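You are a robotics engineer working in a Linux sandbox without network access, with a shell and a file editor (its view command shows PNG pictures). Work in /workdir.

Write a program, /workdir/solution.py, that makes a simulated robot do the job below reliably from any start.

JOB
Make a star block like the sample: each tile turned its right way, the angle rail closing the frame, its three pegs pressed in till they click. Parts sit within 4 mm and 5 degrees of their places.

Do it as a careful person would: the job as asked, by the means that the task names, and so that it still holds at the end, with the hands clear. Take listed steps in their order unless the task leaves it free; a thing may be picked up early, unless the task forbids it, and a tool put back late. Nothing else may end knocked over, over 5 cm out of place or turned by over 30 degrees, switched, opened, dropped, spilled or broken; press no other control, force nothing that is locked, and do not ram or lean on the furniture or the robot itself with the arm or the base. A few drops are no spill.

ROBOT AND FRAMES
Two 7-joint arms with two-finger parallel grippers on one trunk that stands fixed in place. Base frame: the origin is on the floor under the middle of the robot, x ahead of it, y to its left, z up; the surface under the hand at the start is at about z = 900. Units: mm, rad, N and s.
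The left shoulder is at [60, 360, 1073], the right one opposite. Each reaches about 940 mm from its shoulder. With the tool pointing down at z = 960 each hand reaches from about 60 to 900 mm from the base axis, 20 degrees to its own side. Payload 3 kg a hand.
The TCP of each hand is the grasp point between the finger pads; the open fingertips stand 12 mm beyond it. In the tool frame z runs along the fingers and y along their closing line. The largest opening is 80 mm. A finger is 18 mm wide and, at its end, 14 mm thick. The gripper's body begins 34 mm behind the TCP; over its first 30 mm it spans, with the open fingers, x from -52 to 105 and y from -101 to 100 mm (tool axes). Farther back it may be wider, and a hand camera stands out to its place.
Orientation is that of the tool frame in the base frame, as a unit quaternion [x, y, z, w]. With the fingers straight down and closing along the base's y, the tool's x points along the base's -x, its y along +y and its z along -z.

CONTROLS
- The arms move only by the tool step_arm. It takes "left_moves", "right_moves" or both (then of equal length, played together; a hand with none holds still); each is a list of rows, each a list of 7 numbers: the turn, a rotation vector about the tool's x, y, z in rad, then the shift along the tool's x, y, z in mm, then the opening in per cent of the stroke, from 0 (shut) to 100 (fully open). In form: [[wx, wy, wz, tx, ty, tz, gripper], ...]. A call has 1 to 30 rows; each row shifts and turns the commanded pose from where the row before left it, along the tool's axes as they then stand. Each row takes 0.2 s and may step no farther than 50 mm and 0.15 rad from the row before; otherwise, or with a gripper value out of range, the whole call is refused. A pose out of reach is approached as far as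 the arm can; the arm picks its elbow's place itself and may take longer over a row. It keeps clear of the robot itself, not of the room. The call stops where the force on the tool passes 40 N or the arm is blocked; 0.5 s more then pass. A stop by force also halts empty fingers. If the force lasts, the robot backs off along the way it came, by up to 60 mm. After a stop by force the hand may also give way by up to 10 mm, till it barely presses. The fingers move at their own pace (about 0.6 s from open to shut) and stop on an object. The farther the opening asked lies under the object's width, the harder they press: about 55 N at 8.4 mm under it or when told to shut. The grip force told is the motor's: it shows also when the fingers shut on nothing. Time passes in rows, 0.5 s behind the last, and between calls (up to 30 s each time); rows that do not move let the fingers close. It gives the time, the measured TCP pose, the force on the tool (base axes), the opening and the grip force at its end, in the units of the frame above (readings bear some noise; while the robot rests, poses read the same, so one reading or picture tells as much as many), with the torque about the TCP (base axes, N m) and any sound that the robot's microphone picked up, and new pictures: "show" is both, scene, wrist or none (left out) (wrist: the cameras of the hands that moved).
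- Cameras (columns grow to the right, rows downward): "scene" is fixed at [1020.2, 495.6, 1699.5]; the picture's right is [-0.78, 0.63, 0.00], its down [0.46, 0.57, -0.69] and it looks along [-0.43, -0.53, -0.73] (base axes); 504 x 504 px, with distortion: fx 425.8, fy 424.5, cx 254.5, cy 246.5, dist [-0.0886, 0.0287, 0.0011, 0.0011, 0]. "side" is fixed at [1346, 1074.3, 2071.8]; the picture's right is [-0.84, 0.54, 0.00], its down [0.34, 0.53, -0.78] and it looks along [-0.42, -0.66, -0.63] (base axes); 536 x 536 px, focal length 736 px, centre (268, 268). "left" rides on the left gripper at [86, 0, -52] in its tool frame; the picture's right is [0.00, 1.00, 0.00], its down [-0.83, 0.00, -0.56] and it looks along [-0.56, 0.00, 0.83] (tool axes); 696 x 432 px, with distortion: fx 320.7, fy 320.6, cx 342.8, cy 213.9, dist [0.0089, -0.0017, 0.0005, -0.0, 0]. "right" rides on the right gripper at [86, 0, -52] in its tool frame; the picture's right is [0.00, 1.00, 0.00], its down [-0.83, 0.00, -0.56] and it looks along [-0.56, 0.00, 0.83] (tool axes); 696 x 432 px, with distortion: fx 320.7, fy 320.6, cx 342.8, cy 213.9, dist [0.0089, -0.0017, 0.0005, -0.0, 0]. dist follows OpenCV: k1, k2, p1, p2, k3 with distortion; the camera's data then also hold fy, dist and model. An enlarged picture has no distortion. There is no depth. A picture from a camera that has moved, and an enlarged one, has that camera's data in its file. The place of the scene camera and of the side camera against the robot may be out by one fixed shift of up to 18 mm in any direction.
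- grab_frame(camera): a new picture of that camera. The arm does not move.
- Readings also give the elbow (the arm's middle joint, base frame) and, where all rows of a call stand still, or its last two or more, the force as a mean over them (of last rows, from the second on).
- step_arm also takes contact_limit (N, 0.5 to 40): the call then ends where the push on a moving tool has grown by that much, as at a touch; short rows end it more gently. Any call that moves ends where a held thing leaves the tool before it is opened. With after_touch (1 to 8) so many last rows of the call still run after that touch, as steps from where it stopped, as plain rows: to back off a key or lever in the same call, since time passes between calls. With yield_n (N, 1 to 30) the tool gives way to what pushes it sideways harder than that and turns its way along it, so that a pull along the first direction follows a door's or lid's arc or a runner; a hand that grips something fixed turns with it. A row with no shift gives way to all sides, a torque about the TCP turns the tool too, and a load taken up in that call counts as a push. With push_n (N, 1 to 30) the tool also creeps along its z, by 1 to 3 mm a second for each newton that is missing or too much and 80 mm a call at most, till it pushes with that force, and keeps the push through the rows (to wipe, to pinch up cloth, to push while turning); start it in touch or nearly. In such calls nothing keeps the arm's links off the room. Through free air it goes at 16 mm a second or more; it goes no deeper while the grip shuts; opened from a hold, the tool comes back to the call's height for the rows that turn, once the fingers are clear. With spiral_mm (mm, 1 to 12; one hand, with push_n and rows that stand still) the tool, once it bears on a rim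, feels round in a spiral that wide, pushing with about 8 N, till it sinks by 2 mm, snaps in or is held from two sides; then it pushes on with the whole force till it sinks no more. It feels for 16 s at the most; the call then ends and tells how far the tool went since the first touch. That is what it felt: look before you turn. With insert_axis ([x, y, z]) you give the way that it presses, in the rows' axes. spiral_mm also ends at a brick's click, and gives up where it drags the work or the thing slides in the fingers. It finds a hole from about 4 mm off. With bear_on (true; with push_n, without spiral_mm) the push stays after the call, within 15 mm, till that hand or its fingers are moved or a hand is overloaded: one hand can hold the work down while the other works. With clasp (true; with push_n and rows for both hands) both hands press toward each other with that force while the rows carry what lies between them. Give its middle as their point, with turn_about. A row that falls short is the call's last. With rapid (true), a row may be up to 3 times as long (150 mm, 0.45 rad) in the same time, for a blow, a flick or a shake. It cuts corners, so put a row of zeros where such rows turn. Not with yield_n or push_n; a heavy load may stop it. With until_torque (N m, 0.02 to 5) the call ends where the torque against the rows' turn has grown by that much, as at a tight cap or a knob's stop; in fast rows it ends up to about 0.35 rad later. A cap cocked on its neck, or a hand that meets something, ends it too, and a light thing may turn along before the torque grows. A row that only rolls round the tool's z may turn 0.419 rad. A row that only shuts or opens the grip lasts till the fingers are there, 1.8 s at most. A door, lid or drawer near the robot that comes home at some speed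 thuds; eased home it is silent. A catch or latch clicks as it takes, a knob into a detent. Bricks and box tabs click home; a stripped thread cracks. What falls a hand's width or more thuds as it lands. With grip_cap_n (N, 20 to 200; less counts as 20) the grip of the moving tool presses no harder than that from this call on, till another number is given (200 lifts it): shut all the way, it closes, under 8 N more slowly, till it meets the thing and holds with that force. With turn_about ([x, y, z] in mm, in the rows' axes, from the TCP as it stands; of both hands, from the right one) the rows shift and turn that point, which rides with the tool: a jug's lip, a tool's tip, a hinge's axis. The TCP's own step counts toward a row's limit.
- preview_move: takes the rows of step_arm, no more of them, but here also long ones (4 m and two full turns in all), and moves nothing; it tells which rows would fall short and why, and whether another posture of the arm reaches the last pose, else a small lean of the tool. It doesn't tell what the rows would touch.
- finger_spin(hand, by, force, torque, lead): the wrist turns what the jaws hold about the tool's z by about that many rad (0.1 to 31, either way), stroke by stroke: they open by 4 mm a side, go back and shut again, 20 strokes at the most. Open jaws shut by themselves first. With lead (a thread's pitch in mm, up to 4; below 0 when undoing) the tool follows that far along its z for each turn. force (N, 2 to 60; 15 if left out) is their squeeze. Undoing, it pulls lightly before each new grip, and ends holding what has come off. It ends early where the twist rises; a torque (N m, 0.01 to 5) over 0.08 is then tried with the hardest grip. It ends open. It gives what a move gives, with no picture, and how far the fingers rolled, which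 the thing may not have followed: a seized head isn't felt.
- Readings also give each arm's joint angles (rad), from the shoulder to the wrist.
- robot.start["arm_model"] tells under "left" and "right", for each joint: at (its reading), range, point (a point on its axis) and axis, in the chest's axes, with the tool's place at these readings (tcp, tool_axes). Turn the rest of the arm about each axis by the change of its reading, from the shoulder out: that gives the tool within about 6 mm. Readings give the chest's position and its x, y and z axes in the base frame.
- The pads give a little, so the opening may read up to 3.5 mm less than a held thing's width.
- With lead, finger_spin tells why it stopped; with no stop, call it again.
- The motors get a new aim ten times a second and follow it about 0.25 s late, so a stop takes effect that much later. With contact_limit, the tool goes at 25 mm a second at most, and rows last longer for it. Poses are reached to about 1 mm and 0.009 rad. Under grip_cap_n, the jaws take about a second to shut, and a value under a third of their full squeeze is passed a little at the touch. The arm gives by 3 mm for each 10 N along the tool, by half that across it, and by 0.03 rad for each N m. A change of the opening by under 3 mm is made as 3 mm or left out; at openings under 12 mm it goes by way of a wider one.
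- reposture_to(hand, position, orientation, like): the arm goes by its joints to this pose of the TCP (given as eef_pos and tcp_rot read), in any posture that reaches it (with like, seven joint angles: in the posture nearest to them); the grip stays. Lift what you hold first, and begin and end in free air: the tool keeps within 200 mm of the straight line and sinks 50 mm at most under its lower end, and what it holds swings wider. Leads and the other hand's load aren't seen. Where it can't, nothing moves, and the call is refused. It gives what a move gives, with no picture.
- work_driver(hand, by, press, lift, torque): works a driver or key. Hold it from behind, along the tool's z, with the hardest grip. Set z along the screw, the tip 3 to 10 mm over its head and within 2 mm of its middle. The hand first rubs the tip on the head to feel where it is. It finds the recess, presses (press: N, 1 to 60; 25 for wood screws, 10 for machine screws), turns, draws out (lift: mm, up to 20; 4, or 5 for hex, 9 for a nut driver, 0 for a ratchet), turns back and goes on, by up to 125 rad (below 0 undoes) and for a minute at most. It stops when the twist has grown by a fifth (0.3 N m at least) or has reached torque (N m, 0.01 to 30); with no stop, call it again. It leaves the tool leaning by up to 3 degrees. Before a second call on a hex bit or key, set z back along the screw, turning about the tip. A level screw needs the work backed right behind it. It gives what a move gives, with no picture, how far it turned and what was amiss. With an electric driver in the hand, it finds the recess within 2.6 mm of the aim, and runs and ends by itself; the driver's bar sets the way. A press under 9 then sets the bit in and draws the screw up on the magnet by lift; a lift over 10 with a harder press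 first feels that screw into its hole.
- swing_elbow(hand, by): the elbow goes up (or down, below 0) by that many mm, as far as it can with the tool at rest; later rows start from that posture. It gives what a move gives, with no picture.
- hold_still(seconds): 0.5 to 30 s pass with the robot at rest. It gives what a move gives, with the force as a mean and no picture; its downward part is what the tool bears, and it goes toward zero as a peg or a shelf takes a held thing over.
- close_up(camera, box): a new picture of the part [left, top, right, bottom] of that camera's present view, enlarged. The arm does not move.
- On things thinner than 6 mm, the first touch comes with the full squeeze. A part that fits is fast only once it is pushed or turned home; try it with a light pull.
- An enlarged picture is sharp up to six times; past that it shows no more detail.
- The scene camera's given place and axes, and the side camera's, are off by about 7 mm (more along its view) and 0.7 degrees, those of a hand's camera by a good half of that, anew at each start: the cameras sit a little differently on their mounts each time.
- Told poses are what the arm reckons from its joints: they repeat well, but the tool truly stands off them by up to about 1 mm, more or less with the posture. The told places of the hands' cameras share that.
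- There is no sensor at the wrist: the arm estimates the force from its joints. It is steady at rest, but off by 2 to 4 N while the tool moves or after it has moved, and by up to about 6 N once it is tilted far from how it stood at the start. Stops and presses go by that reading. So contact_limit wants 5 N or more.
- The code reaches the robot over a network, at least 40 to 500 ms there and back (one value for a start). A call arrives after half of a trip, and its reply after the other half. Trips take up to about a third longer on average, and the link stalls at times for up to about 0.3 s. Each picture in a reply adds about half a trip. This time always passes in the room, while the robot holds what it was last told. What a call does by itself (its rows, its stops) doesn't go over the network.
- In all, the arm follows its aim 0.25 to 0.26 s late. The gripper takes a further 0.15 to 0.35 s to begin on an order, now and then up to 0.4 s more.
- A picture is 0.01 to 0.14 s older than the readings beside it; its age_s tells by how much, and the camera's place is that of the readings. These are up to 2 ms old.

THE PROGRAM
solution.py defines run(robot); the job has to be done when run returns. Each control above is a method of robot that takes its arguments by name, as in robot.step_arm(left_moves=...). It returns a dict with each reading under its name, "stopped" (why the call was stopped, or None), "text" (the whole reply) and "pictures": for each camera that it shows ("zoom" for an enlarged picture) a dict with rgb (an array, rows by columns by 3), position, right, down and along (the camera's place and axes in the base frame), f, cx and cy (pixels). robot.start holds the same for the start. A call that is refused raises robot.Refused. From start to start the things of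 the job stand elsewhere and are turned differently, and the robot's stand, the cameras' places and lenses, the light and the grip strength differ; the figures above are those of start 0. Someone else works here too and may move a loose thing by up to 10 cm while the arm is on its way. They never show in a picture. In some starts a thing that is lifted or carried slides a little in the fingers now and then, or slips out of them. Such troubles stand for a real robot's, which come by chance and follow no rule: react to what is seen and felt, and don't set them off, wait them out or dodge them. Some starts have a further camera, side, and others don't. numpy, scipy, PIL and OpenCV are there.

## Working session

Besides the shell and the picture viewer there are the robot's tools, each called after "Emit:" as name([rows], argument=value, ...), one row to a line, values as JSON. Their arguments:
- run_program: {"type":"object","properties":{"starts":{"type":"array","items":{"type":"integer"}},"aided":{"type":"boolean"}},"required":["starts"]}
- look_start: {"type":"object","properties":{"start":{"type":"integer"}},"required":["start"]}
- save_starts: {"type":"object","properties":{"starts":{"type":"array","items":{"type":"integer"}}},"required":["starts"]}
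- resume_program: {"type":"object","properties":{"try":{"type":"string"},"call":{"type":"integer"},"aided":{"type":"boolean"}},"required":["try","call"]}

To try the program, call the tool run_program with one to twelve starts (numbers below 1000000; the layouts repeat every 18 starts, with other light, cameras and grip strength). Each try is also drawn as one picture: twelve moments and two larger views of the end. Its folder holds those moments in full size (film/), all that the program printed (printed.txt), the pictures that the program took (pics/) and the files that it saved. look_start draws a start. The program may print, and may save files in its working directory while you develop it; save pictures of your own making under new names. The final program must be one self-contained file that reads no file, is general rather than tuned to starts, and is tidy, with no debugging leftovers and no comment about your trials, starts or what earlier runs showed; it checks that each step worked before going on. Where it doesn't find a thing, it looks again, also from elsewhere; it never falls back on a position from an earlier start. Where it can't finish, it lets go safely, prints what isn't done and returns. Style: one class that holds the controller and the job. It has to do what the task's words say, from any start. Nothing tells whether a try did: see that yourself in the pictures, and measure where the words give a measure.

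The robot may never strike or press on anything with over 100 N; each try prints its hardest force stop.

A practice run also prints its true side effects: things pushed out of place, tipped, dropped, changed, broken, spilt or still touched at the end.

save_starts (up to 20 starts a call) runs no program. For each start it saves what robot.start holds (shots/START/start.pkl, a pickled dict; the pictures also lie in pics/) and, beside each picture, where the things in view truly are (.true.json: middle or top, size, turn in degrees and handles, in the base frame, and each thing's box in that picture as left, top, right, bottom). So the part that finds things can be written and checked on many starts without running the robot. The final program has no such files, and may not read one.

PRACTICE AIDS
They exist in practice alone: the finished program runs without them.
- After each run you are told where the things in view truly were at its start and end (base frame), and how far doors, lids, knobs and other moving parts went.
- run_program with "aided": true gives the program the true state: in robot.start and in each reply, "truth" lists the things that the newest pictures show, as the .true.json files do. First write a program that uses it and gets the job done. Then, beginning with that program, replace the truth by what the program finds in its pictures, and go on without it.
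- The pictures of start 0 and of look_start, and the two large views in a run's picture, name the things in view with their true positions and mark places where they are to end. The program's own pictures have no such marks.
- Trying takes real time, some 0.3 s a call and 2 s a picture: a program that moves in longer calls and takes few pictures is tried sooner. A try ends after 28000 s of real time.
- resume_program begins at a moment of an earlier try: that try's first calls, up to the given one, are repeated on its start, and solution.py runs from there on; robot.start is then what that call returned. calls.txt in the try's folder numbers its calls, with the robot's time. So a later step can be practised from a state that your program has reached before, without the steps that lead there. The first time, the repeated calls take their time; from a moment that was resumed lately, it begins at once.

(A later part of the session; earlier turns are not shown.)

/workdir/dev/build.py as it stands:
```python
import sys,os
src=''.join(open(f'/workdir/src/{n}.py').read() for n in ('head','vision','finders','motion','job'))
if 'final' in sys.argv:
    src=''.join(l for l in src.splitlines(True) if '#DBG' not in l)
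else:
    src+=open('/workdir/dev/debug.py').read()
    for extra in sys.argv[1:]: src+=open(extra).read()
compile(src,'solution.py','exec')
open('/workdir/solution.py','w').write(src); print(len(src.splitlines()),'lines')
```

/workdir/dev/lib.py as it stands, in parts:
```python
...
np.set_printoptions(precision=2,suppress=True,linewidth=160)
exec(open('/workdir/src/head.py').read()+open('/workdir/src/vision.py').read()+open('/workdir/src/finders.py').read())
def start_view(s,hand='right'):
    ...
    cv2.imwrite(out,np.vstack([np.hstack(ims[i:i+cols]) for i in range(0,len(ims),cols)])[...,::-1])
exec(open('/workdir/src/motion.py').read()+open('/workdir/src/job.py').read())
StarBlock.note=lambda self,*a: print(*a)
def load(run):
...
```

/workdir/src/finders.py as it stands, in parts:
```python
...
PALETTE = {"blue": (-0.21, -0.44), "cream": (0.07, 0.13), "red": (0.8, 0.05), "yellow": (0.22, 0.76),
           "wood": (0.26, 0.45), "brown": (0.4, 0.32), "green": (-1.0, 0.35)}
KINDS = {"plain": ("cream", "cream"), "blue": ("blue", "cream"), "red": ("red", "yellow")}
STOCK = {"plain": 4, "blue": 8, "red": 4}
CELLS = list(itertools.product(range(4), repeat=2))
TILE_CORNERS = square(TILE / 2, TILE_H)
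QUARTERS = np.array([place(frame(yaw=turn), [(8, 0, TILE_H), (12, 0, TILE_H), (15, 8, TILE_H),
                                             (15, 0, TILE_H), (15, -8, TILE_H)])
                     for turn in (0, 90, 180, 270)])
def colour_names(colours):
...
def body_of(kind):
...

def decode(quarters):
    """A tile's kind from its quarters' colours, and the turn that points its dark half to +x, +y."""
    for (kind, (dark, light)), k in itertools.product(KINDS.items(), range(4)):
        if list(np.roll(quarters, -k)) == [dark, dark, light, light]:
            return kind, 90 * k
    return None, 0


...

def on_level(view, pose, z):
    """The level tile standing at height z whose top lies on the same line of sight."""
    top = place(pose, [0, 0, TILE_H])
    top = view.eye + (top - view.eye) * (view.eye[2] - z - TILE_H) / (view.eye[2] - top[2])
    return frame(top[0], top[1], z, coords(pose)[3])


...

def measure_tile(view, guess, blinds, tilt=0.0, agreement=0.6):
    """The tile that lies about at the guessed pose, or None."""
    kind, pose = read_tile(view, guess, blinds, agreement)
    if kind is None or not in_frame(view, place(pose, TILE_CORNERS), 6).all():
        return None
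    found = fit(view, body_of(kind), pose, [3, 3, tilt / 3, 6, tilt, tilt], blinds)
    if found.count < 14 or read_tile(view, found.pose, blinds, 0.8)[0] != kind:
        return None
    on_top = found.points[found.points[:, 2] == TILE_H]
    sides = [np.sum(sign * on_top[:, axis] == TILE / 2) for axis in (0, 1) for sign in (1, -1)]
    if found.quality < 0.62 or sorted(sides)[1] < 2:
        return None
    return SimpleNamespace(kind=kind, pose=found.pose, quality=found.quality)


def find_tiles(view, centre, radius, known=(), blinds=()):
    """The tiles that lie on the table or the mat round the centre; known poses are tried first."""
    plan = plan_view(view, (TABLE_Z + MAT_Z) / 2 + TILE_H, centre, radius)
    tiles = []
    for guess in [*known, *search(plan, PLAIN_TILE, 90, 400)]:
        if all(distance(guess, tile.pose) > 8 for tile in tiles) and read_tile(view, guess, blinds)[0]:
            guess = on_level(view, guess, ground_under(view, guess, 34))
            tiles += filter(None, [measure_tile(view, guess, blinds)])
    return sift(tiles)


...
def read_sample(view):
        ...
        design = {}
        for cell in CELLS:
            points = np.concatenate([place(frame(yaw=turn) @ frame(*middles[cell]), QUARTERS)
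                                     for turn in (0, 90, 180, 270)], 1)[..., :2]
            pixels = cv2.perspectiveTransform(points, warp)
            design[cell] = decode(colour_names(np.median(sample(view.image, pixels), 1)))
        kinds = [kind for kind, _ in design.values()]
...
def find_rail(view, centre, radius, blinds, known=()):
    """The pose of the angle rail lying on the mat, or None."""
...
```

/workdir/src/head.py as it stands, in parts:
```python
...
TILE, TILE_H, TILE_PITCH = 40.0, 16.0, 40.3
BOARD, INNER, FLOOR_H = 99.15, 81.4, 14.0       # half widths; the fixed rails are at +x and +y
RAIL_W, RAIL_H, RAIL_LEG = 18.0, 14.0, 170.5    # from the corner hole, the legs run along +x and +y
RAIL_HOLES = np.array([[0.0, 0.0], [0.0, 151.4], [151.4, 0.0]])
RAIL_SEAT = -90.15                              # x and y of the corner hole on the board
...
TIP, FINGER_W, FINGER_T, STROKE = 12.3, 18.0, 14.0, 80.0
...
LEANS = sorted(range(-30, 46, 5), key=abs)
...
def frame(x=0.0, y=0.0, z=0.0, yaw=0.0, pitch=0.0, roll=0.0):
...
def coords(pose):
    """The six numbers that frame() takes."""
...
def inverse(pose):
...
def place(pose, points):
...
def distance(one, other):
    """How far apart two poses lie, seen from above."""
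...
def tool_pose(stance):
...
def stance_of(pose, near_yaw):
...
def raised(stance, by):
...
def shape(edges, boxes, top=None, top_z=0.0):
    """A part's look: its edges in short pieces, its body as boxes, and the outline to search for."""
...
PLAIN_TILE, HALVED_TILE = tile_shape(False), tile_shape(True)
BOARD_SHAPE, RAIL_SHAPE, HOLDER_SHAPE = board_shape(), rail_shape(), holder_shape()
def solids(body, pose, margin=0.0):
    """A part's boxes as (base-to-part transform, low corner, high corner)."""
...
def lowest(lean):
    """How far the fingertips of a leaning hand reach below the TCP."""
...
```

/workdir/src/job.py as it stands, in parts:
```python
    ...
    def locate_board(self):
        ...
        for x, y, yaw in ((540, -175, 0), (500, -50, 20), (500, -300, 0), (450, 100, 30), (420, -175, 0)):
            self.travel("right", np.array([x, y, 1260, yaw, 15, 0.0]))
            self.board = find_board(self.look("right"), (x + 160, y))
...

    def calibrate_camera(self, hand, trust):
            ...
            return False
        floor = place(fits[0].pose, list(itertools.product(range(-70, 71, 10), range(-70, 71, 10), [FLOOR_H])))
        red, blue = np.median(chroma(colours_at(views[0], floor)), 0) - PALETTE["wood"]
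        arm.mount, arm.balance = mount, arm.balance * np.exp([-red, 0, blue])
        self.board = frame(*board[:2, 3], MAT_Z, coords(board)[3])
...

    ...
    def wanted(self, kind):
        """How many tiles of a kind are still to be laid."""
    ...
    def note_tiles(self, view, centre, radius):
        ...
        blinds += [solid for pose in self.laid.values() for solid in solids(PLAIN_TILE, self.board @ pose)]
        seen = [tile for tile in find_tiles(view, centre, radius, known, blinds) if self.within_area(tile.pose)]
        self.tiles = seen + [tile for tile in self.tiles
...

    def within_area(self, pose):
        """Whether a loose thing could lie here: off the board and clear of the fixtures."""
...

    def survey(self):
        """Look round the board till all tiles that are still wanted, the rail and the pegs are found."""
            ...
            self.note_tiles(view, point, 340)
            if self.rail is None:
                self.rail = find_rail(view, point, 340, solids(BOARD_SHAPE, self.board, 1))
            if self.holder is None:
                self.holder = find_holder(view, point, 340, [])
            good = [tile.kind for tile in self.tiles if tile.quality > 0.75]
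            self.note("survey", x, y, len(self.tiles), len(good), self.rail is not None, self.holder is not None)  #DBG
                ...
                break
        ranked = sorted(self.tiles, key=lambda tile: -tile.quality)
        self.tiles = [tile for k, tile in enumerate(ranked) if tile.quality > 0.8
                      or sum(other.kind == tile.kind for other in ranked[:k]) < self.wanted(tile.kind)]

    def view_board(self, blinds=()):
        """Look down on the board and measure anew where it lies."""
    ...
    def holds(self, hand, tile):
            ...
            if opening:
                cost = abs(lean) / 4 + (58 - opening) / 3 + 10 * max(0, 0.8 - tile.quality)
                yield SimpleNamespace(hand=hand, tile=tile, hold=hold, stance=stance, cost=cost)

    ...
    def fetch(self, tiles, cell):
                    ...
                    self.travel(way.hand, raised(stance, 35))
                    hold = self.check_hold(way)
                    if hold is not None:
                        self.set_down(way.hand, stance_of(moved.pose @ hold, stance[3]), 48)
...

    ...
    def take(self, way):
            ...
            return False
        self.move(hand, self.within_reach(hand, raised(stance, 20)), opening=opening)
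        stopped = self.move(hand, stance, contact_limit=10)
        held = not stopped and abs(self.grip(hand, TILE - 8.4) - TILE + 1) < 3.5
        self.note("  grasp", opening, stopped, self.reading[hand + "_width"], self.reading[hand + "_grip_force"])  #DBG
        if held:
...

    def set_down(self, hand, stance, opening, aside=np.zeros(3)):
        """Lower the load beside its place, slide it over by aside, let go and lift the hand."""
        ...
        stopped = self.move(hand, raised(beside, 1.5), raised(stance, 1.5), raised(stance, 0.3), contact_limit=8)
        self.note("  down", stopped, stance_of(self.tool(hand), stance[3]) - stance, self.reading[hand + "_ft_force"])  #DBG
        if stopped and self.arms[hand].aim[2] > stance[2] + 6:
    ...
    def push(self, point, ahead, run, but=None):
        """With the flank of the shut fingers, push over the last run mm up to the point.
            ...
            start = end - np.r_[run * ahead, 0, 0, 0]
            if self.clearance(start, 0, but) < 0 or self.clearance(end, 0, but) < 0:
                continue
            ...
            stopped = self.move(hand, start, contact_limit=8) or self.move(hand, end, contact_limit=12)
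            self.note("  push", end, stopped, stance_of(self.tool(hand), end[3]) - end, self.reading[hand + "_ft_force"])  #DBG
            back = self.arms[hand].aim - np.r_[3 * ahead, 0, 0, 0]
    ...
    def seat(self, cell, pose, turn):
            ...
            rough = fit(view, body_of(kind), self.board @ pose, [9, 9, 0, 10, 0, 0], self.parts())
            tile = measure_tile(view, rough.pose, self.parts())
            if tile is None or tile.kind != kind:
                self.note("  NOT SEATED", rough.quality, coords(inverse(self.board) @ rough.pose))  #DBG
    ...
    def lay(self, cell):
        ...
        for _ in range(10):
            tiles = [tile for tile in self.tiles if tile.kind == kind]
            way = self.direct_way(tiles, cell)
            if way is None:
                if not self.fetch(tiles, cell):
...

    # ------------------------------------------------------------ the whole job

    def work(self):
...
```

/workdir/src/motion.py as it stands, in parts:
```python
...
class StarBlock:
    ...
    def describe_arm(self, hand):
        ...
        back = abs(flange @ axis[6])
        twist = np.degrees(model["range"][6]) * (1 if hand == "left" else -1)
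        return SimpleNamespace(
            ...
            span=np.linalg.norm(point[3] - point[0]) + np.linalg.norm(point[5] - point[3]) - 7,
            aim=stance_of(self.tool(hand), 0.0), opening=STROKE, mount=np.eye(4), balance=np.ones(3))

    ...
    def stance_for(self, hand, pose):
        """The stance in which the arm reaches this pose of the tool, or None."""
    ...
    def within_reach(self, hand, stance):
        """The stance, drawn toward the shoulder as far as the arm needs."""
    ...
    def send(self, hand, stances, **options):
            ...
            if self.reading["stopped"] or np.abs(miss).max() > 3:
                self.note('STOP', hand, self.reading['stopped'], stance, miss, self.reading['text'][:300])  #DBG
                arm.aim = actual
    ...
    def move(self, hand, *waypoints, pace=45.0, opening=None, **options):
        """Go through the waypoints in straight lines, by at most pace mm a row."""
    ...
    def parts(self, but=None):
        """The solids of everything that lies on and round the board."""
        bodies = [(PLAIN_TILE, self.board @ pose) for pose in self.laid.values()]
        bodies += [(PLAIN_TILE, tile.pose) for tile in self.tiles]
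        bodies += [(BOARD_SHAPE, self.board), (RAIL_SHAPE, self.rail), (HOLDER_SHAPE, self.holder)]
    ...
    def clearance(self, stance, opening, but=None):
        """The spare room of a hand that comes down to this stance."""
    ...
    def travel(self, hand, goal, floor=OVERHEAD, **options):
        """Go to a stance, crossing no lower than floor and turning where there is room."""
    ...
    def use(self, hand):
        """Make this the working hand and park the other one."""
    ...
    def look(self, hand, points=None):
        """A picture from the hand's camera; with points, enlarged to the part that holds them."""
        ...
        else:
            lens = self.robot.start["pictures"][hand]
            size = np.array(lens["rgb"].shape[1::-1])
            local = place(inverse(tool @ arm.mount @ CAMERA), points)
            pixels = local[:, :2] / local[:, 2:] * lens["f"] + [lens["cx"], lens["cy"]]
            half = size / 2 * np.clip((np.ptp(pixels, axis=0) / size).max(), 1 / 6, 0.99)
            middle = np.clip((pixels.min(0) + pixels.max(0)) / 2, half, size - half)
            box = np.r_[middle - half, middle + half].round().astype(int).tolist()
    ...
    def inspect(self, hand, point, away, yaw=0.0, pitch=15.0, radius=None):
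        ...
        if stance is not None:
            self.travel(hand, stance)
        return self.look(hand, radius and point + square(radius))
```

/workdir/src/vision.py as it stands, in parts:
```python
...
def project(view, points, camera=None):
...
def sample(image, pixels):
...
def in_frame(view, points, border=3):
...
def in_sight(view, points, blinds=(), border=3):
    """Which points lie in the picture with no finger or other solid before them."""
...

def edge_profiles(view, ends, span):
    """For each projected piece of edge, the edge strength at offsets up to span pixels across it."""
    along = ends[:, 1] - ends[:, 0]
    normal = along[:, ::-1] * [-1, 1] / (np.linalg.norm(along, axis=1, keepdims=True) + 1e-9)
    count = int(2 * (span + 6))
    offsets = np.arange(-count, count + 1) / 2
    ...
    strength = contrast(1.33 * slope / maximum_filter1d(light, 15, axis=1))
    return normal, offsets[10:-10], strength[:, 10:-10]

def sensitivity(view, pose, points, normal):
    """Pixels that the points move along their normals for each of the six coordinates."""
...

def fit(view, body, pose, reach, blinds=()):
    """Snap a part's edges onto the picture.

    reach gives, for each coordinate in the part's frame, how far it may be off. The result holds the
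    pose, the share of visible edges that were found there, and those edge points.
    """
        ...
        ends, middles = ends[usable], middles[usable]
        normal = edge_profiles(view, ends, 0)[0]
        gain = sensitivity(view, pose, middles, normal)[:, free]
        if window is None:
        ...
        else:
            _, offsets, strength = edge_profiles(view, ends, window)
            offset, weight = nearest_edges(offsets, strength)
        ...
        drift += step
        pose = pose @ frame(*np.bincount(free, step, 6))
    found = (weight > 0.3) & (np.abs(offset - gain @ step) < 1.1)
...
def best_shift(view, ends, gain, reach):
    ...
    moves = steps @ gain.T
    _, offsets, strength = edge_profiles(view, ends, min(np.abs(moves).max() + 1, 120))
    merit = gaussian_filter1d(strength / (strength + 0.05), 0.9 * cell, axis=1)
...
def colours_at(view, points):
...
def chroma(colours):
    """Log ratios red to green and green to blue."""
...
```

View /workdir/dev/a.png

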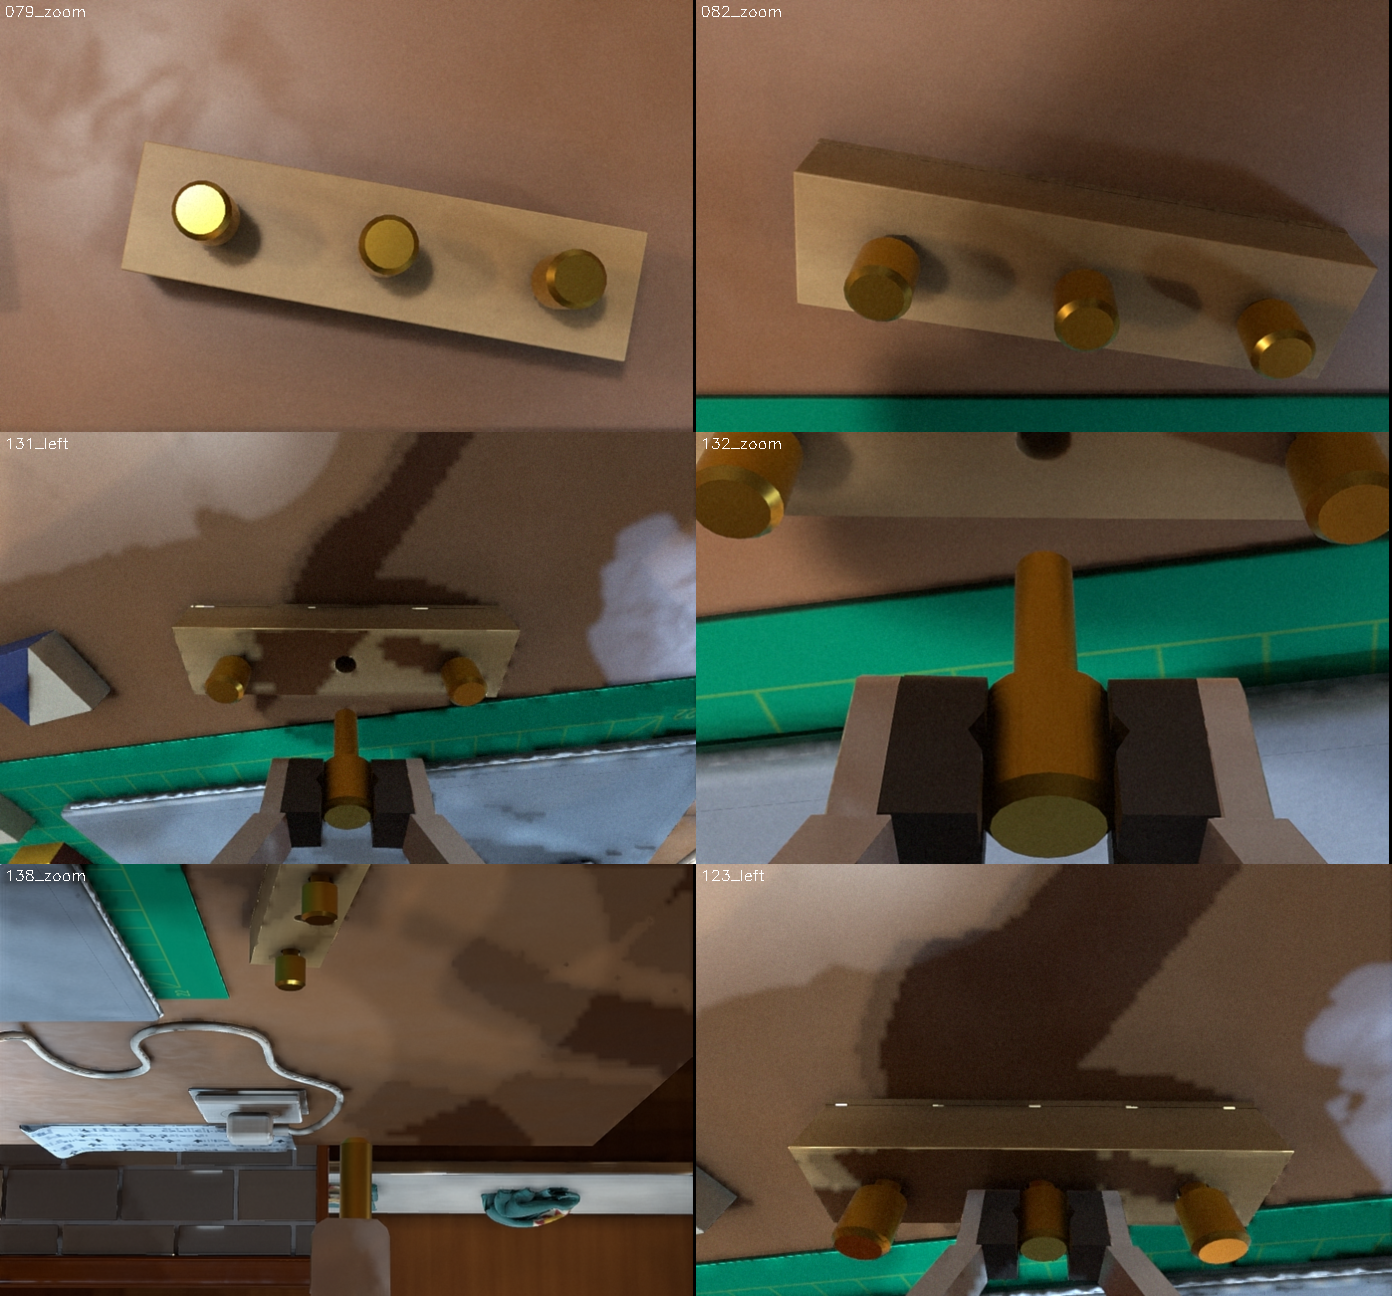

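```bash
cd /workdir && python3 - <<'EOF'
def sub(path,*pairs):
    s=open(path).read()
    for a,b in zip(pairs[::2],pairs[1::2]):
        assert s.count(a)==1,(path,s.count(a),a)
        s=s.replace(a,b)
    open(path,'w').write(s)
def between(path,a,b,new):
    s=open(path).read(); i=s.index(a); j=s.index(b,i) if b else len(s)
    open(path,'w').write(s[:i]+new+s[j:])
open('dev/ed.py','w').write('''def sub(path,*pairs):
    s=open(path).read()
    for a,b in zip(pairs[::2],pairs[1::2]):
        assert s.count(a)==1,(path,s.count(a),a)
        s=s.replace(a,b)
    open(path,'w').write(s)
def between(path,a,b,new):
    s=open(path).read(); i=s.index(a); j=s.index(b,i+1) if b else len(s)
    open(path,'w').write(s[:i]+new+s[j:])
''')
sub('src/vision.py',
'def fit(view, body, pose, reach, blinds=()):','def fit(view, body, pose, reach, blinds=(), about=np.eye(4)):',
'''    reach gives, for each coordinate in the part's frame, how far it may be off. The result holds the
    pose, the share of visible edges that were found there, and those edge points.''',
'''    reach gives how far each coordinate may be off, in the part's frame or in the frame "about" on it.
    The result holds the pose, the share of visible edges that were found there, and those edge points.''',
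'gain = sensitivity(view, pose, middles, normal)[:, free]','gain = sensitivity(view, pose @ about, place(inverse(about), middles), normal)[:, free]',
'pose = pose @ frame(*np.bincount(free, step, 6))','pose = pose @ about @ frame(*np.bincount(free, step, 6)) @ inverse(about)',
'        normal = edge_profiles(view, ends, 0)[0]\n','        normal = normals(ends)\n',
'''def edge_profiles(view, ends, span):
    """For each projected piece of edge, the edge strength at offsets up to span pixels across it."""
    along = ends[:, 1] - ends[:, 0]
    normal = along[:, ::-1] * [-1, 1] / (np.linalg.norm(along, axis=1, keepdims=True) + 1e-9)
''','''def normals(ends):
    along = ends[:, 1] - ends[:, 0]
    return along[:, ::-1] * [-1, 1] / np.linalg.norm(along, axis=1, keepdims=True)


def edge_profiles(view, ends, span):
    """For each projected piece of edge, the edge strength at offsets up to span pixels across it."""
    along, normal = ends[:, 1] - ends[:, 0], normals(ends)
''','return normal, offsets[10:-10], strength','return offsets[10:-10], strength',
'_, offsets, strength = edge_profiles(view, ends, window)','offsets, strength = edge_profiles(view, ends, window)',
'_, offsets, strength = edge_profiles(view, ends, min(','offsets, strength = edge_profiles(view, ends, min(')
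between('src/finders.py','def decode(','def on_level','''def decode(names, seen=True, agreement=0.7):
    """A tile's kind, or None, from the colours in its quarters, and the turn of its dark half."""
    seen, best = np.broadcast_to(seen, names.shape), (agreement, None, 0)
    for (kind, halves), k in itertools.product(KINDS.items(), range(4)):
        shares = [np.isin(names[rows], LOOKS[colour])[seen[rows]].sum() / max(seen[rows].sum(), 3)
                  for colour, rows in zip(halves, np.roll(range(4), -k).reshape(2, 2))]
        if min(shares) > best[0] + 1e-6:
            best = min(shares), kind, 0 if kind == "plain" else 90 * k
    return best[1:]


def read_tile(view, pose, blinds=(), agreement=0.55):
    """The kind of the tile at this pose, or None, and the pose turned to match its colours."""
    points = place(pose, QUARTERS)
    names = colour_names(sample(view.image, project(view, points)))
    kind, turn = decode(names, in_sight(view, points, blinds), agreement)
    return kind, pose @ frame(yaw=turn)


''')
between('src/finders.py','def measure_tile(','def find_tiles','''def measure_tile(view, guess, blinds, tilt=0.0):
    """The tile that lies about at the guessed pose, or None."""
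    kind, pose = read_tile(view, guess, blinds)
    if kind is None or not in_frame(view, place(pose, TILE_CORNERS), 6).all():
        return None
    found = fit(view, body_of(kind), pose, [3, 3, tilt / 3, 6, tilt, tilt], blinds)
    if found.count < 14 or read_tile(view, found.pose, blinds, 0.7)[0] != kind:
        return None
    on_top = found.points[found.points[:, 2] == TILE_H]
    sides = [np.sum(sign * on_top[:, axis] == TILE / 2) for axis in (0, 1) for sign in (1, -1)]
    names = colour_names(sample(view.image, project(view, place(found.pose, QUARTERS))))
    doubt = 0.15 * np.isin(names, ["wood", "brown"]).mean() if kind == "plain" else 0
    if found.quality - doubt < 0.62 or sorted(sides)[1] < 2:
        return None
    return SimpleNamespace(kind=kind, pose=found.pose, quality=found.quality - doubt)


def measure_hold(view, body, hold):
    """The hold on a part as the hand's camera sees it, or None. A part can slide between the pads."""
    def attempt(x, z, pitch, reach):
        guess = view.tool @ frame(x, 0, z, 0, pitch) @ inverse(hold)
        return fit(view, body, guess, reach, about=hold)

    found = attempt(0, 0, 0, [2, 2, 2, 0, 1.5, 0])
    if found.quality < 0.85:
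        slides = itertools.product((0, -4, 4, -8, 8), (0, 4, 8), (0, -6, 6, -12, 12, -18, 18))
        other = max((attempt(*slide, [2.5, 1.5, 2.5, 0, 3.5, 0]) for slide in slides), key=lambda f: f.quality)
        found = other if other.quality > found.quality + 0.1 else found
    x, _, z, _, pitch, _ = coords(inverse(view.tool) @ found.pose @ hold)
    measure_hold.last = found.quality, found.count, coords(inverse(view.tool) @ found.pose @ hold)  #DBG
    return hold @ inverse(frame(x, 0, z, 0, pitch * (abs(pitch) > 1.5))) if found.quality > 0.6 else None


''')
sub('src/finders.py','STOCK = {','''LOOKS = {"cream": ["cream", "wood", "brown"], "blue": ["blue"], "red": ["red"], "yellow": ["yellow", "wood"]}
STOCK = {''',
'''            design[cell] = decode(colour_names(np.median(sample(view.image, pixels), 1)))''',
'''            design[cell] = decode(colour_names(sample(view.image, pixels)))''')
sub('src/motion.py',
'''        twist = np.degrees''','''        lens = self.reading["pictures"][hand]
        twist = np.degrees''',
'''mount=np.eye(4), balance=np.ones(3))''','''mount=np.eye(4), balance=np.ones(3),
            focal=lens["f"], centre=(lens["cx"], lens["cy"]), size=np.array(lens["rgb"].shape[1::-1]))''',
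'''            lens = self.robot.start["pictures"][hand]
            size = np.array(lens["rgb"].shape[1::-1])
''','',
'''local[:, 2:] * lens["f"] + [lens["cx"], lens["cy"]]
            half = size / 2 * np.clip((np.ptp(pixels, axis=0) / size).max(), 1 / 6, 0.99)
            middle = np.clip((pixels.min(0) + pixels.max(0)) / 2, half, size - half)''',
'''local[:, 2:] * arm.focal + arm.centre
            half = arm.size / 2 * np.clip((np.ptp(pixels, axis=0) / arm.size).max(), 1 / 6, 0.99)
            middle = np.clip((pixels.min(0) + pixels.max(0)) / 2, half, arm.size - half)''',
"stance, miss, self.reading['text'][:300])","stance, miss)",
"self.reading['stopped'], stance","(self.reading['stopped'] or '')[:70], stance",
'''            self.travel(hand, stance)
        return self.look''','''            self.travel(hand, stance, opening=0)
        return self.look''')
sub('src/job.py',
'''        floor = place(fits[0].pose, list(itertools.product(range(-70, 71, 10), range(-70, 71, 10), [FLOOR_H])))
        red, blue = np.median(chroma(colours_at(views[0], floor)), 0) - PALETTE["wood"]
''','''        floor = list(itertools.product(range(-60, 61, 10), range(-60, 61, 10), [FLOOR_H]))
        colours = np.concatenate([colours_at(view, place(found.pose, floor)) for view, found in zip(views, fits)])
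        red, blue = np.median(chroma(colours), 0) - (0.26, 0.42)
''',
'''            self.travel("right", np.array([x, y, 1260, yaw, 15, 0.0]))''','''            self.travel("right", np.array([x, y, 1260, yaw, 15, 0.0]), opening=0)''',
'''            if self.clearance(start, 0, but) < 0 or self.clearance(end, 0, but) < 0:''','''            if min(self.clearance(stance, 0, but) for stance in (start, end - np.r_[4 * ahead, 0, 0, 0])) < 0:''',
'''                    hold = self.check_hold(way)
''','''                    hold = self.check_hold(way.hand, body_of(way.tile.kind), way.hold, TILE)
''','''            hold = self.check_hold(way)
''','''            hold = self.check_hold("right", body_of(kind), way.hold, TILE)
''',
'''        for cell in CELLS:
            self.lay(cell)
''','''        for cell in CELLS:
            self.lay(cell)
        self.close_frame()
''',
'''    # ------------------------------------------------------------ the whole job
''','''    # ------------------------------------------------------------ the rail

    def rail_way(self):
        """The best way to take the rail by a leg and set it down beside the tiles, or None."""
        options = []
        for axis, along, side, lean in itertools.product((0, 1), (42, 32, 56), (0, 180), LEANS):
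            ahead, aside = np.eye(3)[axis], np.eye(3)[1 - axis]
            grip = frame(*along * aside, 90 * (1 - axis) + side)
            hold = grip @ tool_pose([0, 0, 3.5 + lowest(lean), 0, lean, 0])
            slant = frame(*along * aside, 3 * (2 * axis - 1)) @ frame(*-along * aside)
            pose = frame(*-16.5 * ahead - 1.5 * aside) @ frame(RAIL_SEAT, RAIL_SEAT, FLOOR_H) @ slant
            stance, landing = (self.stance_for("right", each @ hold) for each in (self.rail, self.board @ pose))
            if stance is None or landing is None or abs(landing[3] - stance[3]) > 185:
                continue
            if self.clearance(stance, 36, self.rail) > 0.5 and self.clearance(landing, 22, self.rail) > -1:
                options.append(SimpleNamespace(hold=hold, stance=stance, pose=pose, axis=axis,
                                               cost=abs(lean) / 4 + abs(along - 42) / 8 + axis))
        return min(options, key=lambda way: way.cost, default=None)

    def bring_rail(self):
        """Carry the rail onto the board. Returns whether it was set down there."""
        way = self.rail_way()
        if way is None:
            raise RuntimeError("I can't get hold of the rail")
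        self.travel("right", stance_of(tool_pose(way.stance) @ frame(z=-110), way.stance[3]), opening=36)
        known, self.rail = self.rail, None
        self.rail = find_rail(self.look("right"), known[:3, 3], 200, self.parts(), [known])
        self.note("rail", way.stance, self.rail is not None and coords(inverse(known) @ self.rail))  #DBG
        if self.rail is None or distance(self.rail, known) > 10:
            return False
        if not self.grasp("right", stance_of(self.rail @ way.hold, way.stance[3]), 36, RAIL_W):
            return False
        self.rail = None
        landing = self.stance_for("right", self.board @ way.pose @ way.hold)
        self.travel("right", self.within_reach("right", raised(landing, 30)))
        hold = self.check_hold("right", RAIL_SHAPE, way.hold, RAIL_W)
        if hold is None:
            return False
        landing = stance_of(self.board @ way.pose @ hold, landing[3])
        if not self.set_down("right", landing, 22, 2.5 * self.board[:3, 1 - way.axis]):
            raise RuntimeError("the rail won't go down")
        self.rail = self.board @ way.pose
        return True

    def push_rail(self, axis, along):
        """Push a leg till the finger meets the board's side below it, so that the two are flush."""
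        point = np.array([along, along, FLOOR_H - 5])
        point[axis] = 0.8 - BOARD
        face = place(inverse(self.board) @ self.rail, np.roll([[-RAIL_W / 2, along - RAIL_SEAT + k] for k in (-12, 12)], axis, 1) @ np.eye(2, 3))
        run = point[axis] - min(face[:, axis].min(), -BOARD) + 6
        self.push(place(self.board, point), self.board[:3, axis], run, self.rail)

    def seat_rail(self):
        """Push the rail home till its holes stand over those of the board. Returns whether they do."""
        for attempt in range(10):
            view = self.view_board()
            found = fit(view, RAIL_SHAPE, self.rail, [20, 20, 0, 5, 0, 0], self.parts(self.rail))
            found = fit(view, RAIL_SHAPE, found.pose, [3, 3, 0, 1.5, 0, 0], self.parts(self.rail))
            short = RAIL_HOLES + RAIL_SEAT - place(inverse(self.board) @ found.pose, RAIL_HOLES @ np.eye(2, 3))[:, :2]
            self.note("  rail seat", found.quality, short)  #DBG
            if found.quality < 0.6:
                return False
            self.rail = found.pose
            if np.abs(short).max() < 0.6 + 0.08 * attempt:
                return True
            legs = [(short[[0, 1 + axis], axis], axis) for axis in (0, 1)]
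            (corner, end), axis = max(legs, key=lambda leg: leg[0].max())
            along = -48 if min(corner, end) > 0.5 * max(corner, end) else 55 if end > corner else -75
            self.push_rail(axis, along)
        return False

    def close_frame(self):
        self.use("right")
        for _ in range(4):
            if self.rail is None:
                self.survey()
            if self.rail is not None and self.bring_rail() and self.seat_rail():
                return
        raise RuntimeError("I can't close the frame with the rail")

    # ------------------------------------------------------------ the whole job
''')
between('src/job.py','        self.move(hand, self.within_reach(hand, raised(stance, 20)), opening=opening)','    def set_down(','''        if not self.grasp(hand, stance, opening, TILE):
            return False
        self.tiles = [other for other in self.tiles if other is not fresh]
        self.vacated.append(fresh.pose)
        return True

    def grasp(self, hand, stance, opening, width):
        """Come down round a part of that width, close on it and lift. Returns whether it is held."""
        self.move(hand, self.within_reach(hand, raised(stance, 20)), opening=opening)
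        stopped = self.move(hand, stance, contact_limit=10)
        held = not stopped and abs(self.grip(hand, width - 8.4) - width + 1) < 3.5
        self.note("  grasp", opening, stopped, self.reading[hand + "_width"], self.reading[hand + "_grip_force"])  #DBG
        if not held:
            self.grip(hand, opening)
        self.move(hand, self.within_reach(hand, raised(self.arms[hand].aim, 25)), pace=15)
        return held

    def check_hold(self, hand, body, hold, width):
        """The hold as it now is, or None if the part has slipped out."""
        if self.reading[hand + "_width"] < width - 5 or self.reading["stopped"]:
            self.note("SLIP", self.reading[hand + "_width"], self.arms[hand].aim)  #DBG
            return None
        seen = measure_hold(self.look(hand), body, hold)
        self.note("  hold", *measure_hold.last)  #DBG
        return hold if seen is None else seen

''')
sub('src/job.py','''            tile = measure_tile(view, rough.pose, self.parts())
''','''            tile = measure_tile(view, rough.pose, self.parts())
''','''        if self.rail is None:
                self.rail = find_rail(view, point, 340, solids(BOARD_SHAPE, self.board, 1))''','''        if self.rail is None:
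                self.rail = find_rail(view, point, 340, solids(BOARD_SHAPE, self.board, 1))''')
sub('src/job.py','''self.note("  down", stopped,''','''self.note("  down", bool(stopped),''','''self.note("  push", end, stopped,''','''self.note("  push", end, bool(stopped),''','''opening, stopped, self.reading''','''opening, bool(stopped), self.reading''')
EOF
python3 dev/t10.py 2>&1 | sed 's/np.float64//g' | tr '\n' ' '; echo; python3 dev/t8.py | head -11 | cut -c1-110 | awk '{print $NF}' | sort | uniq -c
cat > dev/t15.py <<'EOF'
exec(open('/workdir/dev/lib.py').read())
g=load('008_start0')
for k in (14,17,20,23,26,29,32,35,38):
    v,j=g(k); t=time.time(); measure_hold(v,PLAIN_TILE,tool_pose([0,0,4+TIP,0,0,0])); print(*measure_hold.last,'%.1fs'%(time.time()-t))
EOF
python3 dev/t15.py; python3 dev/build.py
```

```text
0    over 1.5s miss[] fp[('p', 204, -36, (0.64))] 3    over 1.2s miss[('t', -19, 180), ('t', 55, 180)] fp[]    surveyR 1.2s miss[] fp[('p', 294, -345, (0.65))] 5    over 1.5s miss[] fp[('p', -87, -77, (0.72))]    surveyR 1.2s miss[] fp[('p', 296, -342, (0.73)), ('b', -87, -362, (0.64))]    surveyL 0.9s miss[] fp[('p', 205, -30, (0.79))]    tile7 0.6s miss[] fp[('p', 10, -316, (0.69)), ('p', -48, -344, (0.65))] 1 12    over 1.4s miss[] fp[('p', 212, 26, (0.78)), ('p', -22, -330, (0.75)), ('p', 28, -309, (0.73)), ('p', -209, 368, (0.67))]    surveyR 1.2s miss[] fp[('p', 306, -346, (0.66))] 13    surveyR 1.3s miss[] fp[('b', -105, -364, (0.64)), ('b', 71, -355, (0.64))]    tile4 0.6s miss[] fp[('p', -181, 198, (0.64))]    tile7 0.6s miss[] fp[('p', 1, -323, (0.73)), ('p', -42, -323, (0.64))]    holder2 0.5s miss[] fp[('p', -109, 183, (0.71))] 14    over 1.4s miss[] fp[('p', 266, -55, (0.65)), ('p', 41, -300, (0.63)), ('p', 3, -322, (0.63))]    surveyR 1.3s miss[]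 fp[('p', -29, -341, (0.67))]    tile1 0.6s miss[] fp[('p', -194, 258, (0.68))]    tile7 0.7s miss[] fp[('p', -35, -338, (0.7)), ('p', -5, -308, (0.67))] 17    over 1.5s miss[] fp[('p', 45, -301, (0.72))] 26    tile4 0.6s miss[] fp[('p', -103, 179, (0.77))]    tile7 0.6s miss[] fp[('p', -51, -342, (0.7))]    holder2 0.4s miss[] fp[('p', -106, 181, (0.71))] 29    over 1.3s miss[] fp[('p', 61, -295, (0.71))]    surveyR 1.2s miss[('p', -195, -243)] fp[]    tile7 0.6s miss[] fp[('p', -15, -332, (0.63))]    holder2 0.4s miss[] fp[('p', -107, 181, (0.65))] 43    over 1.3s miss[] fp[('p', -20, -334, (0.63))]    surveyR 1.2s miss[('p', -212, -270)] fp[] [0.65 0.73 0.82 0.89 0.94] 522 [[-3.01 -1.51 -0.23  1.    2.37]  [-2.62 -1.62 -0.19  1.12  2.03]  [ 0.    0.    0.    0.    0.  ]  [-1.19 -0.75 -0.13  0.47  1.1 ]] 
1.0 22 [-1.1   0.97 -0.31  0.    0.22 -0.  ] 0.0s
0.9545454545454546 21 [-0.4   1.08 -0.78  0.    0.2  -0.  ] 0.0s
0.8571428571428571 18 [-0.37  0.68 -0.83  0.    0.02  0.  ] 0.0s
1.0 21 [-1.13  0.5  -0.77 -0.    0.18 -0.  ] 0.0s
1.0 21 [-0.1   0.69 -0.39 -0.    0.22  0.  ] 0.0s
1.0 22 [-0.17  0.96  0.42  0.    0.29 -0.  ] 0.0s
1.0 21 [-0.19  0.77 -1.01 -0.    0.83  0.  ] 0.0s
1.0 21 [-0.52  0.72 -0.07  0.    0.19  0.  ] 0.0s
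1.0 22 [-0.13  0.91 -0.87 -0.    0.39 -0.  ] 0.0s
1278 linesTraceback (most recent call last):
  File "/workdir/dev/t8.py", line 9, in <module>
    print(s,None if P is None else coords(inverse(B)@P)[[0,1,3]],'%.1fs'%t,[x and ''.join(k[0]+str(t//90) for k,t in x.values()) for x in des])
                                                                                                                     ^^^^^^^^
AttributeError: 'tuple' object has no attribute 'values'
```

```bash
cd /workdir && python3 - <<'EOF'
exec(open('dev/ed.py').read())
between('src/job.py','        seen = [tile for tile in find_tiles','    def within_area','''        seen = []
        for tile in find_tiles(view, centre, radius, known, blinds):
            rivals = [other for other in self.tiles if distance(tile.pose, other.pose) < 0.85 * TILE]
            for other in rivals:
                if other.kind == tile.kind and distance(tile.pose, other.pose) < 5:
                    tile.quality = max(tile.quality, other.quality) + 0.03
            if self.within_area(tile.pose) and all(tile.quality >= min(other.quality, 0.88) for other in rivals):
                self.tiles = [other for other in self.tiles if all(other is not rival for rival in rivals)] + [tile]
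                seen.append(tile)
        return seen

''')
sub('src/job.py','''            good = [tile.kind for tile in self.tiles if tile.quality > 0.75]''','''            good = [tile.kind for tile in self.tiles if tile.quality > SURE]''',
'''        ranked = sorted(self.tiles, key=lambda tile: -tile.quality)
        self.tiles = [tile for k, tile in enumerate(ranked) if tile.quality > 0.8
                      or sum(other.kind == tile.kind for other in ranked[:k]) < self.wanted(tile.kind)]
''','',
''' + 10 * max(0, 0.8 - tile.quality)''','',
'''            tiles = [tile for tile in self.tiles if tile.kind == kind]
''','''            tiles = [tile for tile in self.tiles if tile.kind == kind]
            tiles = [tile for tile in tiles if tile.quality > SURE] or tiles
''')
sub('src/motion.py','for tile in self.tiles]','for tile in self.tiles if tile.quality > SURE]')
sub('src/finders.py','CELLS = list','SURE = 0.8      # the share of its edges that must show for a tile to be beyond doubt\nCELLS = list')
EOF
sed -i 's/for k,t in x.values()/for k,t in x[0].values()/' dev/t8.py; python3 dev/t8.py | head -11 | awk '{print $(NF-1),$NF}' | sort | uniq -c; python3 dev/build.py
```

```text
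     11 ['p0b1b2p0b3r3r2b0b2r0r1b1p0b0b3p0', 'p0b1b2p0b3r3r2b0b2r0r1b1p0b0b3p0']
1283 lines
```

Emit:
run_program(starts=[1,0,5])

```text
start 1: the program ran to its end; ended at 451 s after 265 calls; force stops 0; side effects: none; picture: runs/009_start1/film.png
truly, at the start (base frame, mm): tile board middle [665.0, -125.0, 917.0], turned -90.0 degrees; plain tile middle [465.0, -372.0, 908.0], turned -88.0 degrees; triangle tile middle [459.0, -56.0, 908.0], turned 96.0 degrees; triangle tile middle [794.0, 55.0, 911.0], turned 4.0 degrees; plain tile middle [482.0, 70.0, 908.0], turned 174.0 degrees; triangle tile middle [794.0, -346.0, 911.0], turned -90.0 degrees; triangle tile middle [646.0, 55.0, 911.0], turned 2.0 degrees; triangle tile middle [720.0, 55.0, 911.0], turned 91.0 degrees; triangle tile middle [486.0, 12.0, 908.0], turned -90.0 degrees; triangle tile middle [466.0, -127.0, 908.0], turned 0.0 degrees; triangle tile middle [572.0, -346.0, 911.0], turned -178.0 degrees; triangle tile middle [471.0, -305.0, 908.0], turned -83.0 degrees; triangle tile middle [468.0, 195.0, 908.0], turned -165.0 degrees; plain tile middle [646.0, -346.0, 911.0], turned 175.0 degrees; triangle tile middle [457.0, -195.0, 908.0], turned 172.0 degrees; triangle tile middle [720.0, -346.0, 911.0], turned -180.0 degrees
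truly, at the end (base frame, mm): tile board middle [666.0, -125.0, 917.0], turned -90.0 degrees; plain tile middle [726.0, -185.0, 925.0], turned -91.0 degrees; triangle tile middle [727.0, -105.0, 925.0], turned 89.0 degrees; triangle tile middle [794.0, 55.0, 911.0], turned 4.0 degrees; plain tile middle [482.0, 70.0, 908.0], turned 174.0 degrees; triangle tile middle [794.0, -346.0, 911.0], turned -90.0 degrees; triangle tile middle [646.0, 55.0, 911.0], turned 2.0 degrees; triangle tile middle [720.0, 55.0, 911.0], turned 91.0 degrees; triangle tile middle [686.0, -64.0, 925.0], turned -90.0 degrees; triangle tile middle [686.0, -184.0, 925.0], turned -1.0 degrees; triangle tile middle [686.0, -144.0, 925.0], turned 179.0 degrees; triangle tile middle [686.0, -104.0, 925.0], turned -91.0 degrees; triangle tile middle [468.0, 195.0, 908.0], turned -165.0 degrees; plain tile middle [646.0, -346.0, 911.0], turned 175.0 degrees; triangle tile middle [726.0, -145.0, 925.0], turned 179.0 degrees; triangle tile middle [720.0, -346.0, 911.0], turned -180.0 degrees
Not done: I can't get a blue tile into row 3, column 1
cpu 25

start 0: the program ran to its end; ended at 559 s after 347 calls; force stops 0; side effects: none; picture: runs/009_start0/film.png
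truly, at the start (base frame, mm): tile board middle [765.0, -175.0, 917.0], turned -90.0 degrees; plain tile middle [557.0, -441.0, 908.0], turned -61.0 degrees; triangle tile middle [562.0, -108.0, 908.0], turned 87.0 degrees; triangle tile middle [894.0, 5.0, 911.0], turned 4.0 degrees; plain tile middle [574.0, 38.0, 908.0], turned 177.0 degrees; triangle tile middle [894.0, -396.0, 911.0], turned -90.0 degrees; triangle tile middle [746.0, 5.0, 911.0], turned 2.0 degrees; triangle tile middle [820.0, 5.0, 911.0], turned 91.0 degrees; triangle tile middle [581.0, -25.0, 908.0], turned -71.0 degrees; triangle tile middle [564.0, -174.0, 908.0], turned 15.0 degrees; triangle tile middle [672.0, -396.0, 911.0], turned -178.0 degrees; triangle tile middle [569.0, -341.0, 908.0], turned -99.0 degrees; triangle tile middle [580.0, 107.0, 908.0], turned -174.0 degrees; plain tile middle [746.0, -396.0, 911.0], turned 175.0 degrees; triangle tile middle [584.0, -240.0, 908.0], turned -167.0 degrees; triangle tile middle [820.0, -396.0, 911.0], turned -180.0 degrees
truly, at the end (base frame, mm): tile board middle [765.0, -175.0, 917.0], turned -90.0 degrees; plain tile middle [603.0, -349.0, 908.0], turned -44.0 degrees; triangle tile middle [826.0, -154.0, 925.0], turned 90.0 degrees; triangle tile middle [894.0, 5.0, 911.0], turned 4.0 degrees; plain tile middle [826.0, -235.0, 925.0], turned 180.0 degrees; triangle tile middle [894.0, -396.0, 911.0], turned -90.0 degrees; triangle tile middle [745.0, -154.0, 925.0], turned 0.0 degrees; triangle tile middle [745.0, -194.0, 925.0], turned 90.0 degrees; triangle tile middle [786.0, -114.0, 925.0], turned -90.0 degrees; triangle tile middle [786.0, -234.0, 925.0], turned 0.0 degrees; triangle tile middle [785.0, -194.0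, 925.0], turned 180.0 degrees; triangle tile middle [786.0, -154.0, 925.0], turned -90.0 degrees; triangle tile middle [826.0, -194.0, 925.0], turned 180.0 degrees; plain tile middle [705.0, -114.0, 925.0], turned -90.0 degrees; triangle tile middle [745.0, -114.0, 925.0], turned 180.0 degrees; triangle tile middle [746.0, -235.0, 925.0], turned 90.0 degrees
Not done: I can't get a blue tile into row 4, column 2
cpu 33

start 5: the program ran to its end; ended at 550 s after 350 calls; force stops 0; side effects: none; picture: runs/009_start5/film.png
truly, at the start (base frame, mm): tile board middle [765.0, -75.0, 917.0], turned -90.0 degrees; plain tile middle [559.0, -350.0, 908.0], turned -116.0 degrees; triangle tile middle [559.0, 0.0, 908.0], turned 90.0 degrees; triangle tile middle [894.0, 105.0, 911.0], turned 4.0 degrees; plain tile middle [567.0, 136.0, 908.0], turned -39.0 degrees; triangle tile middle [894.0, -296.0, 911.0], turned -90.0 degrees; triangle tile middle [746.0, 105.0, 911.0], turned 2.0 degrees; triangle tile middle [820.0, 105.0, 911.0], turned 91.0 degrees; triangle tile middle [579.0, 64.0, 908.0], turned -89.0 degrees; triangle tile middle [558.0, -73.0, 908.0], turned -7.0 degrees; triangle tile middle [672.0, -296.0, 911.0], turned -178.0 degrees; triangle tile middle [553.0, -268.0, 908.0], turned -79.0 degrees; triangle tile middle [567.0, 203.0, 908.0], turned 180.0 degrees; plain tile middle [746.0, -296.0, 911.0], turned 175.0 degrees; triangle tile middle [566.0, -147.0, 908.0], turned 174.0 degrees; triangle tile middle [820.0, -296.0, 911.0], turned -180.0 degrees
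truly, at the end (base frame, mm): tile board middle [765.0, -75.0, 917.0], turned -90.0 degrees; plain tile middle [826.0, -135.0, 925.0], turned -90.0 degrees; triangle tile middle [825.0, -54.0, 925.0], turned 90.0 degrees; triangle tile middle [894.0, 105.0, 911.0], turned 4.0 degrees; plain tile middle [567.0, 136.0, 908.0], turned -39.0 degrees; triangle tile middle [894.0, -296.0, 911.0], turned -90.0 degrees; triangle tile middle [745.0, -55.0, 925.0], turned 0.0 degrees; triangle tile middle [746.0, -95.0, 925.0], turned 91.0 degrees; triangle tile middle [785.0, -14.0, 925.0], turned -90.0 degrees; triangle tile middle [786.0, -135.0, 925.0], turned 0.0 degrees; triangle tile middle [786.0, -94.0, 925.0], turned -180.0 degrees; triangle tile middle [785.0, -54.0, 925.0], turned -90.0 degrees; triangle tile middle [826.0, -95.0, 925.0], turned -180.0 degrees; plain tile middle [746.0, -296.0, 911.0], turned 175.0 degrees; triangle tile middle [745.0, -15.0, 925.0], turned -180.0 degrees; triangle tile middle [746.0, -136.0, 925.0], turned 90.0 degrees
Not done: I can't get a plain tile into row 4, column 1
cpu 26
```

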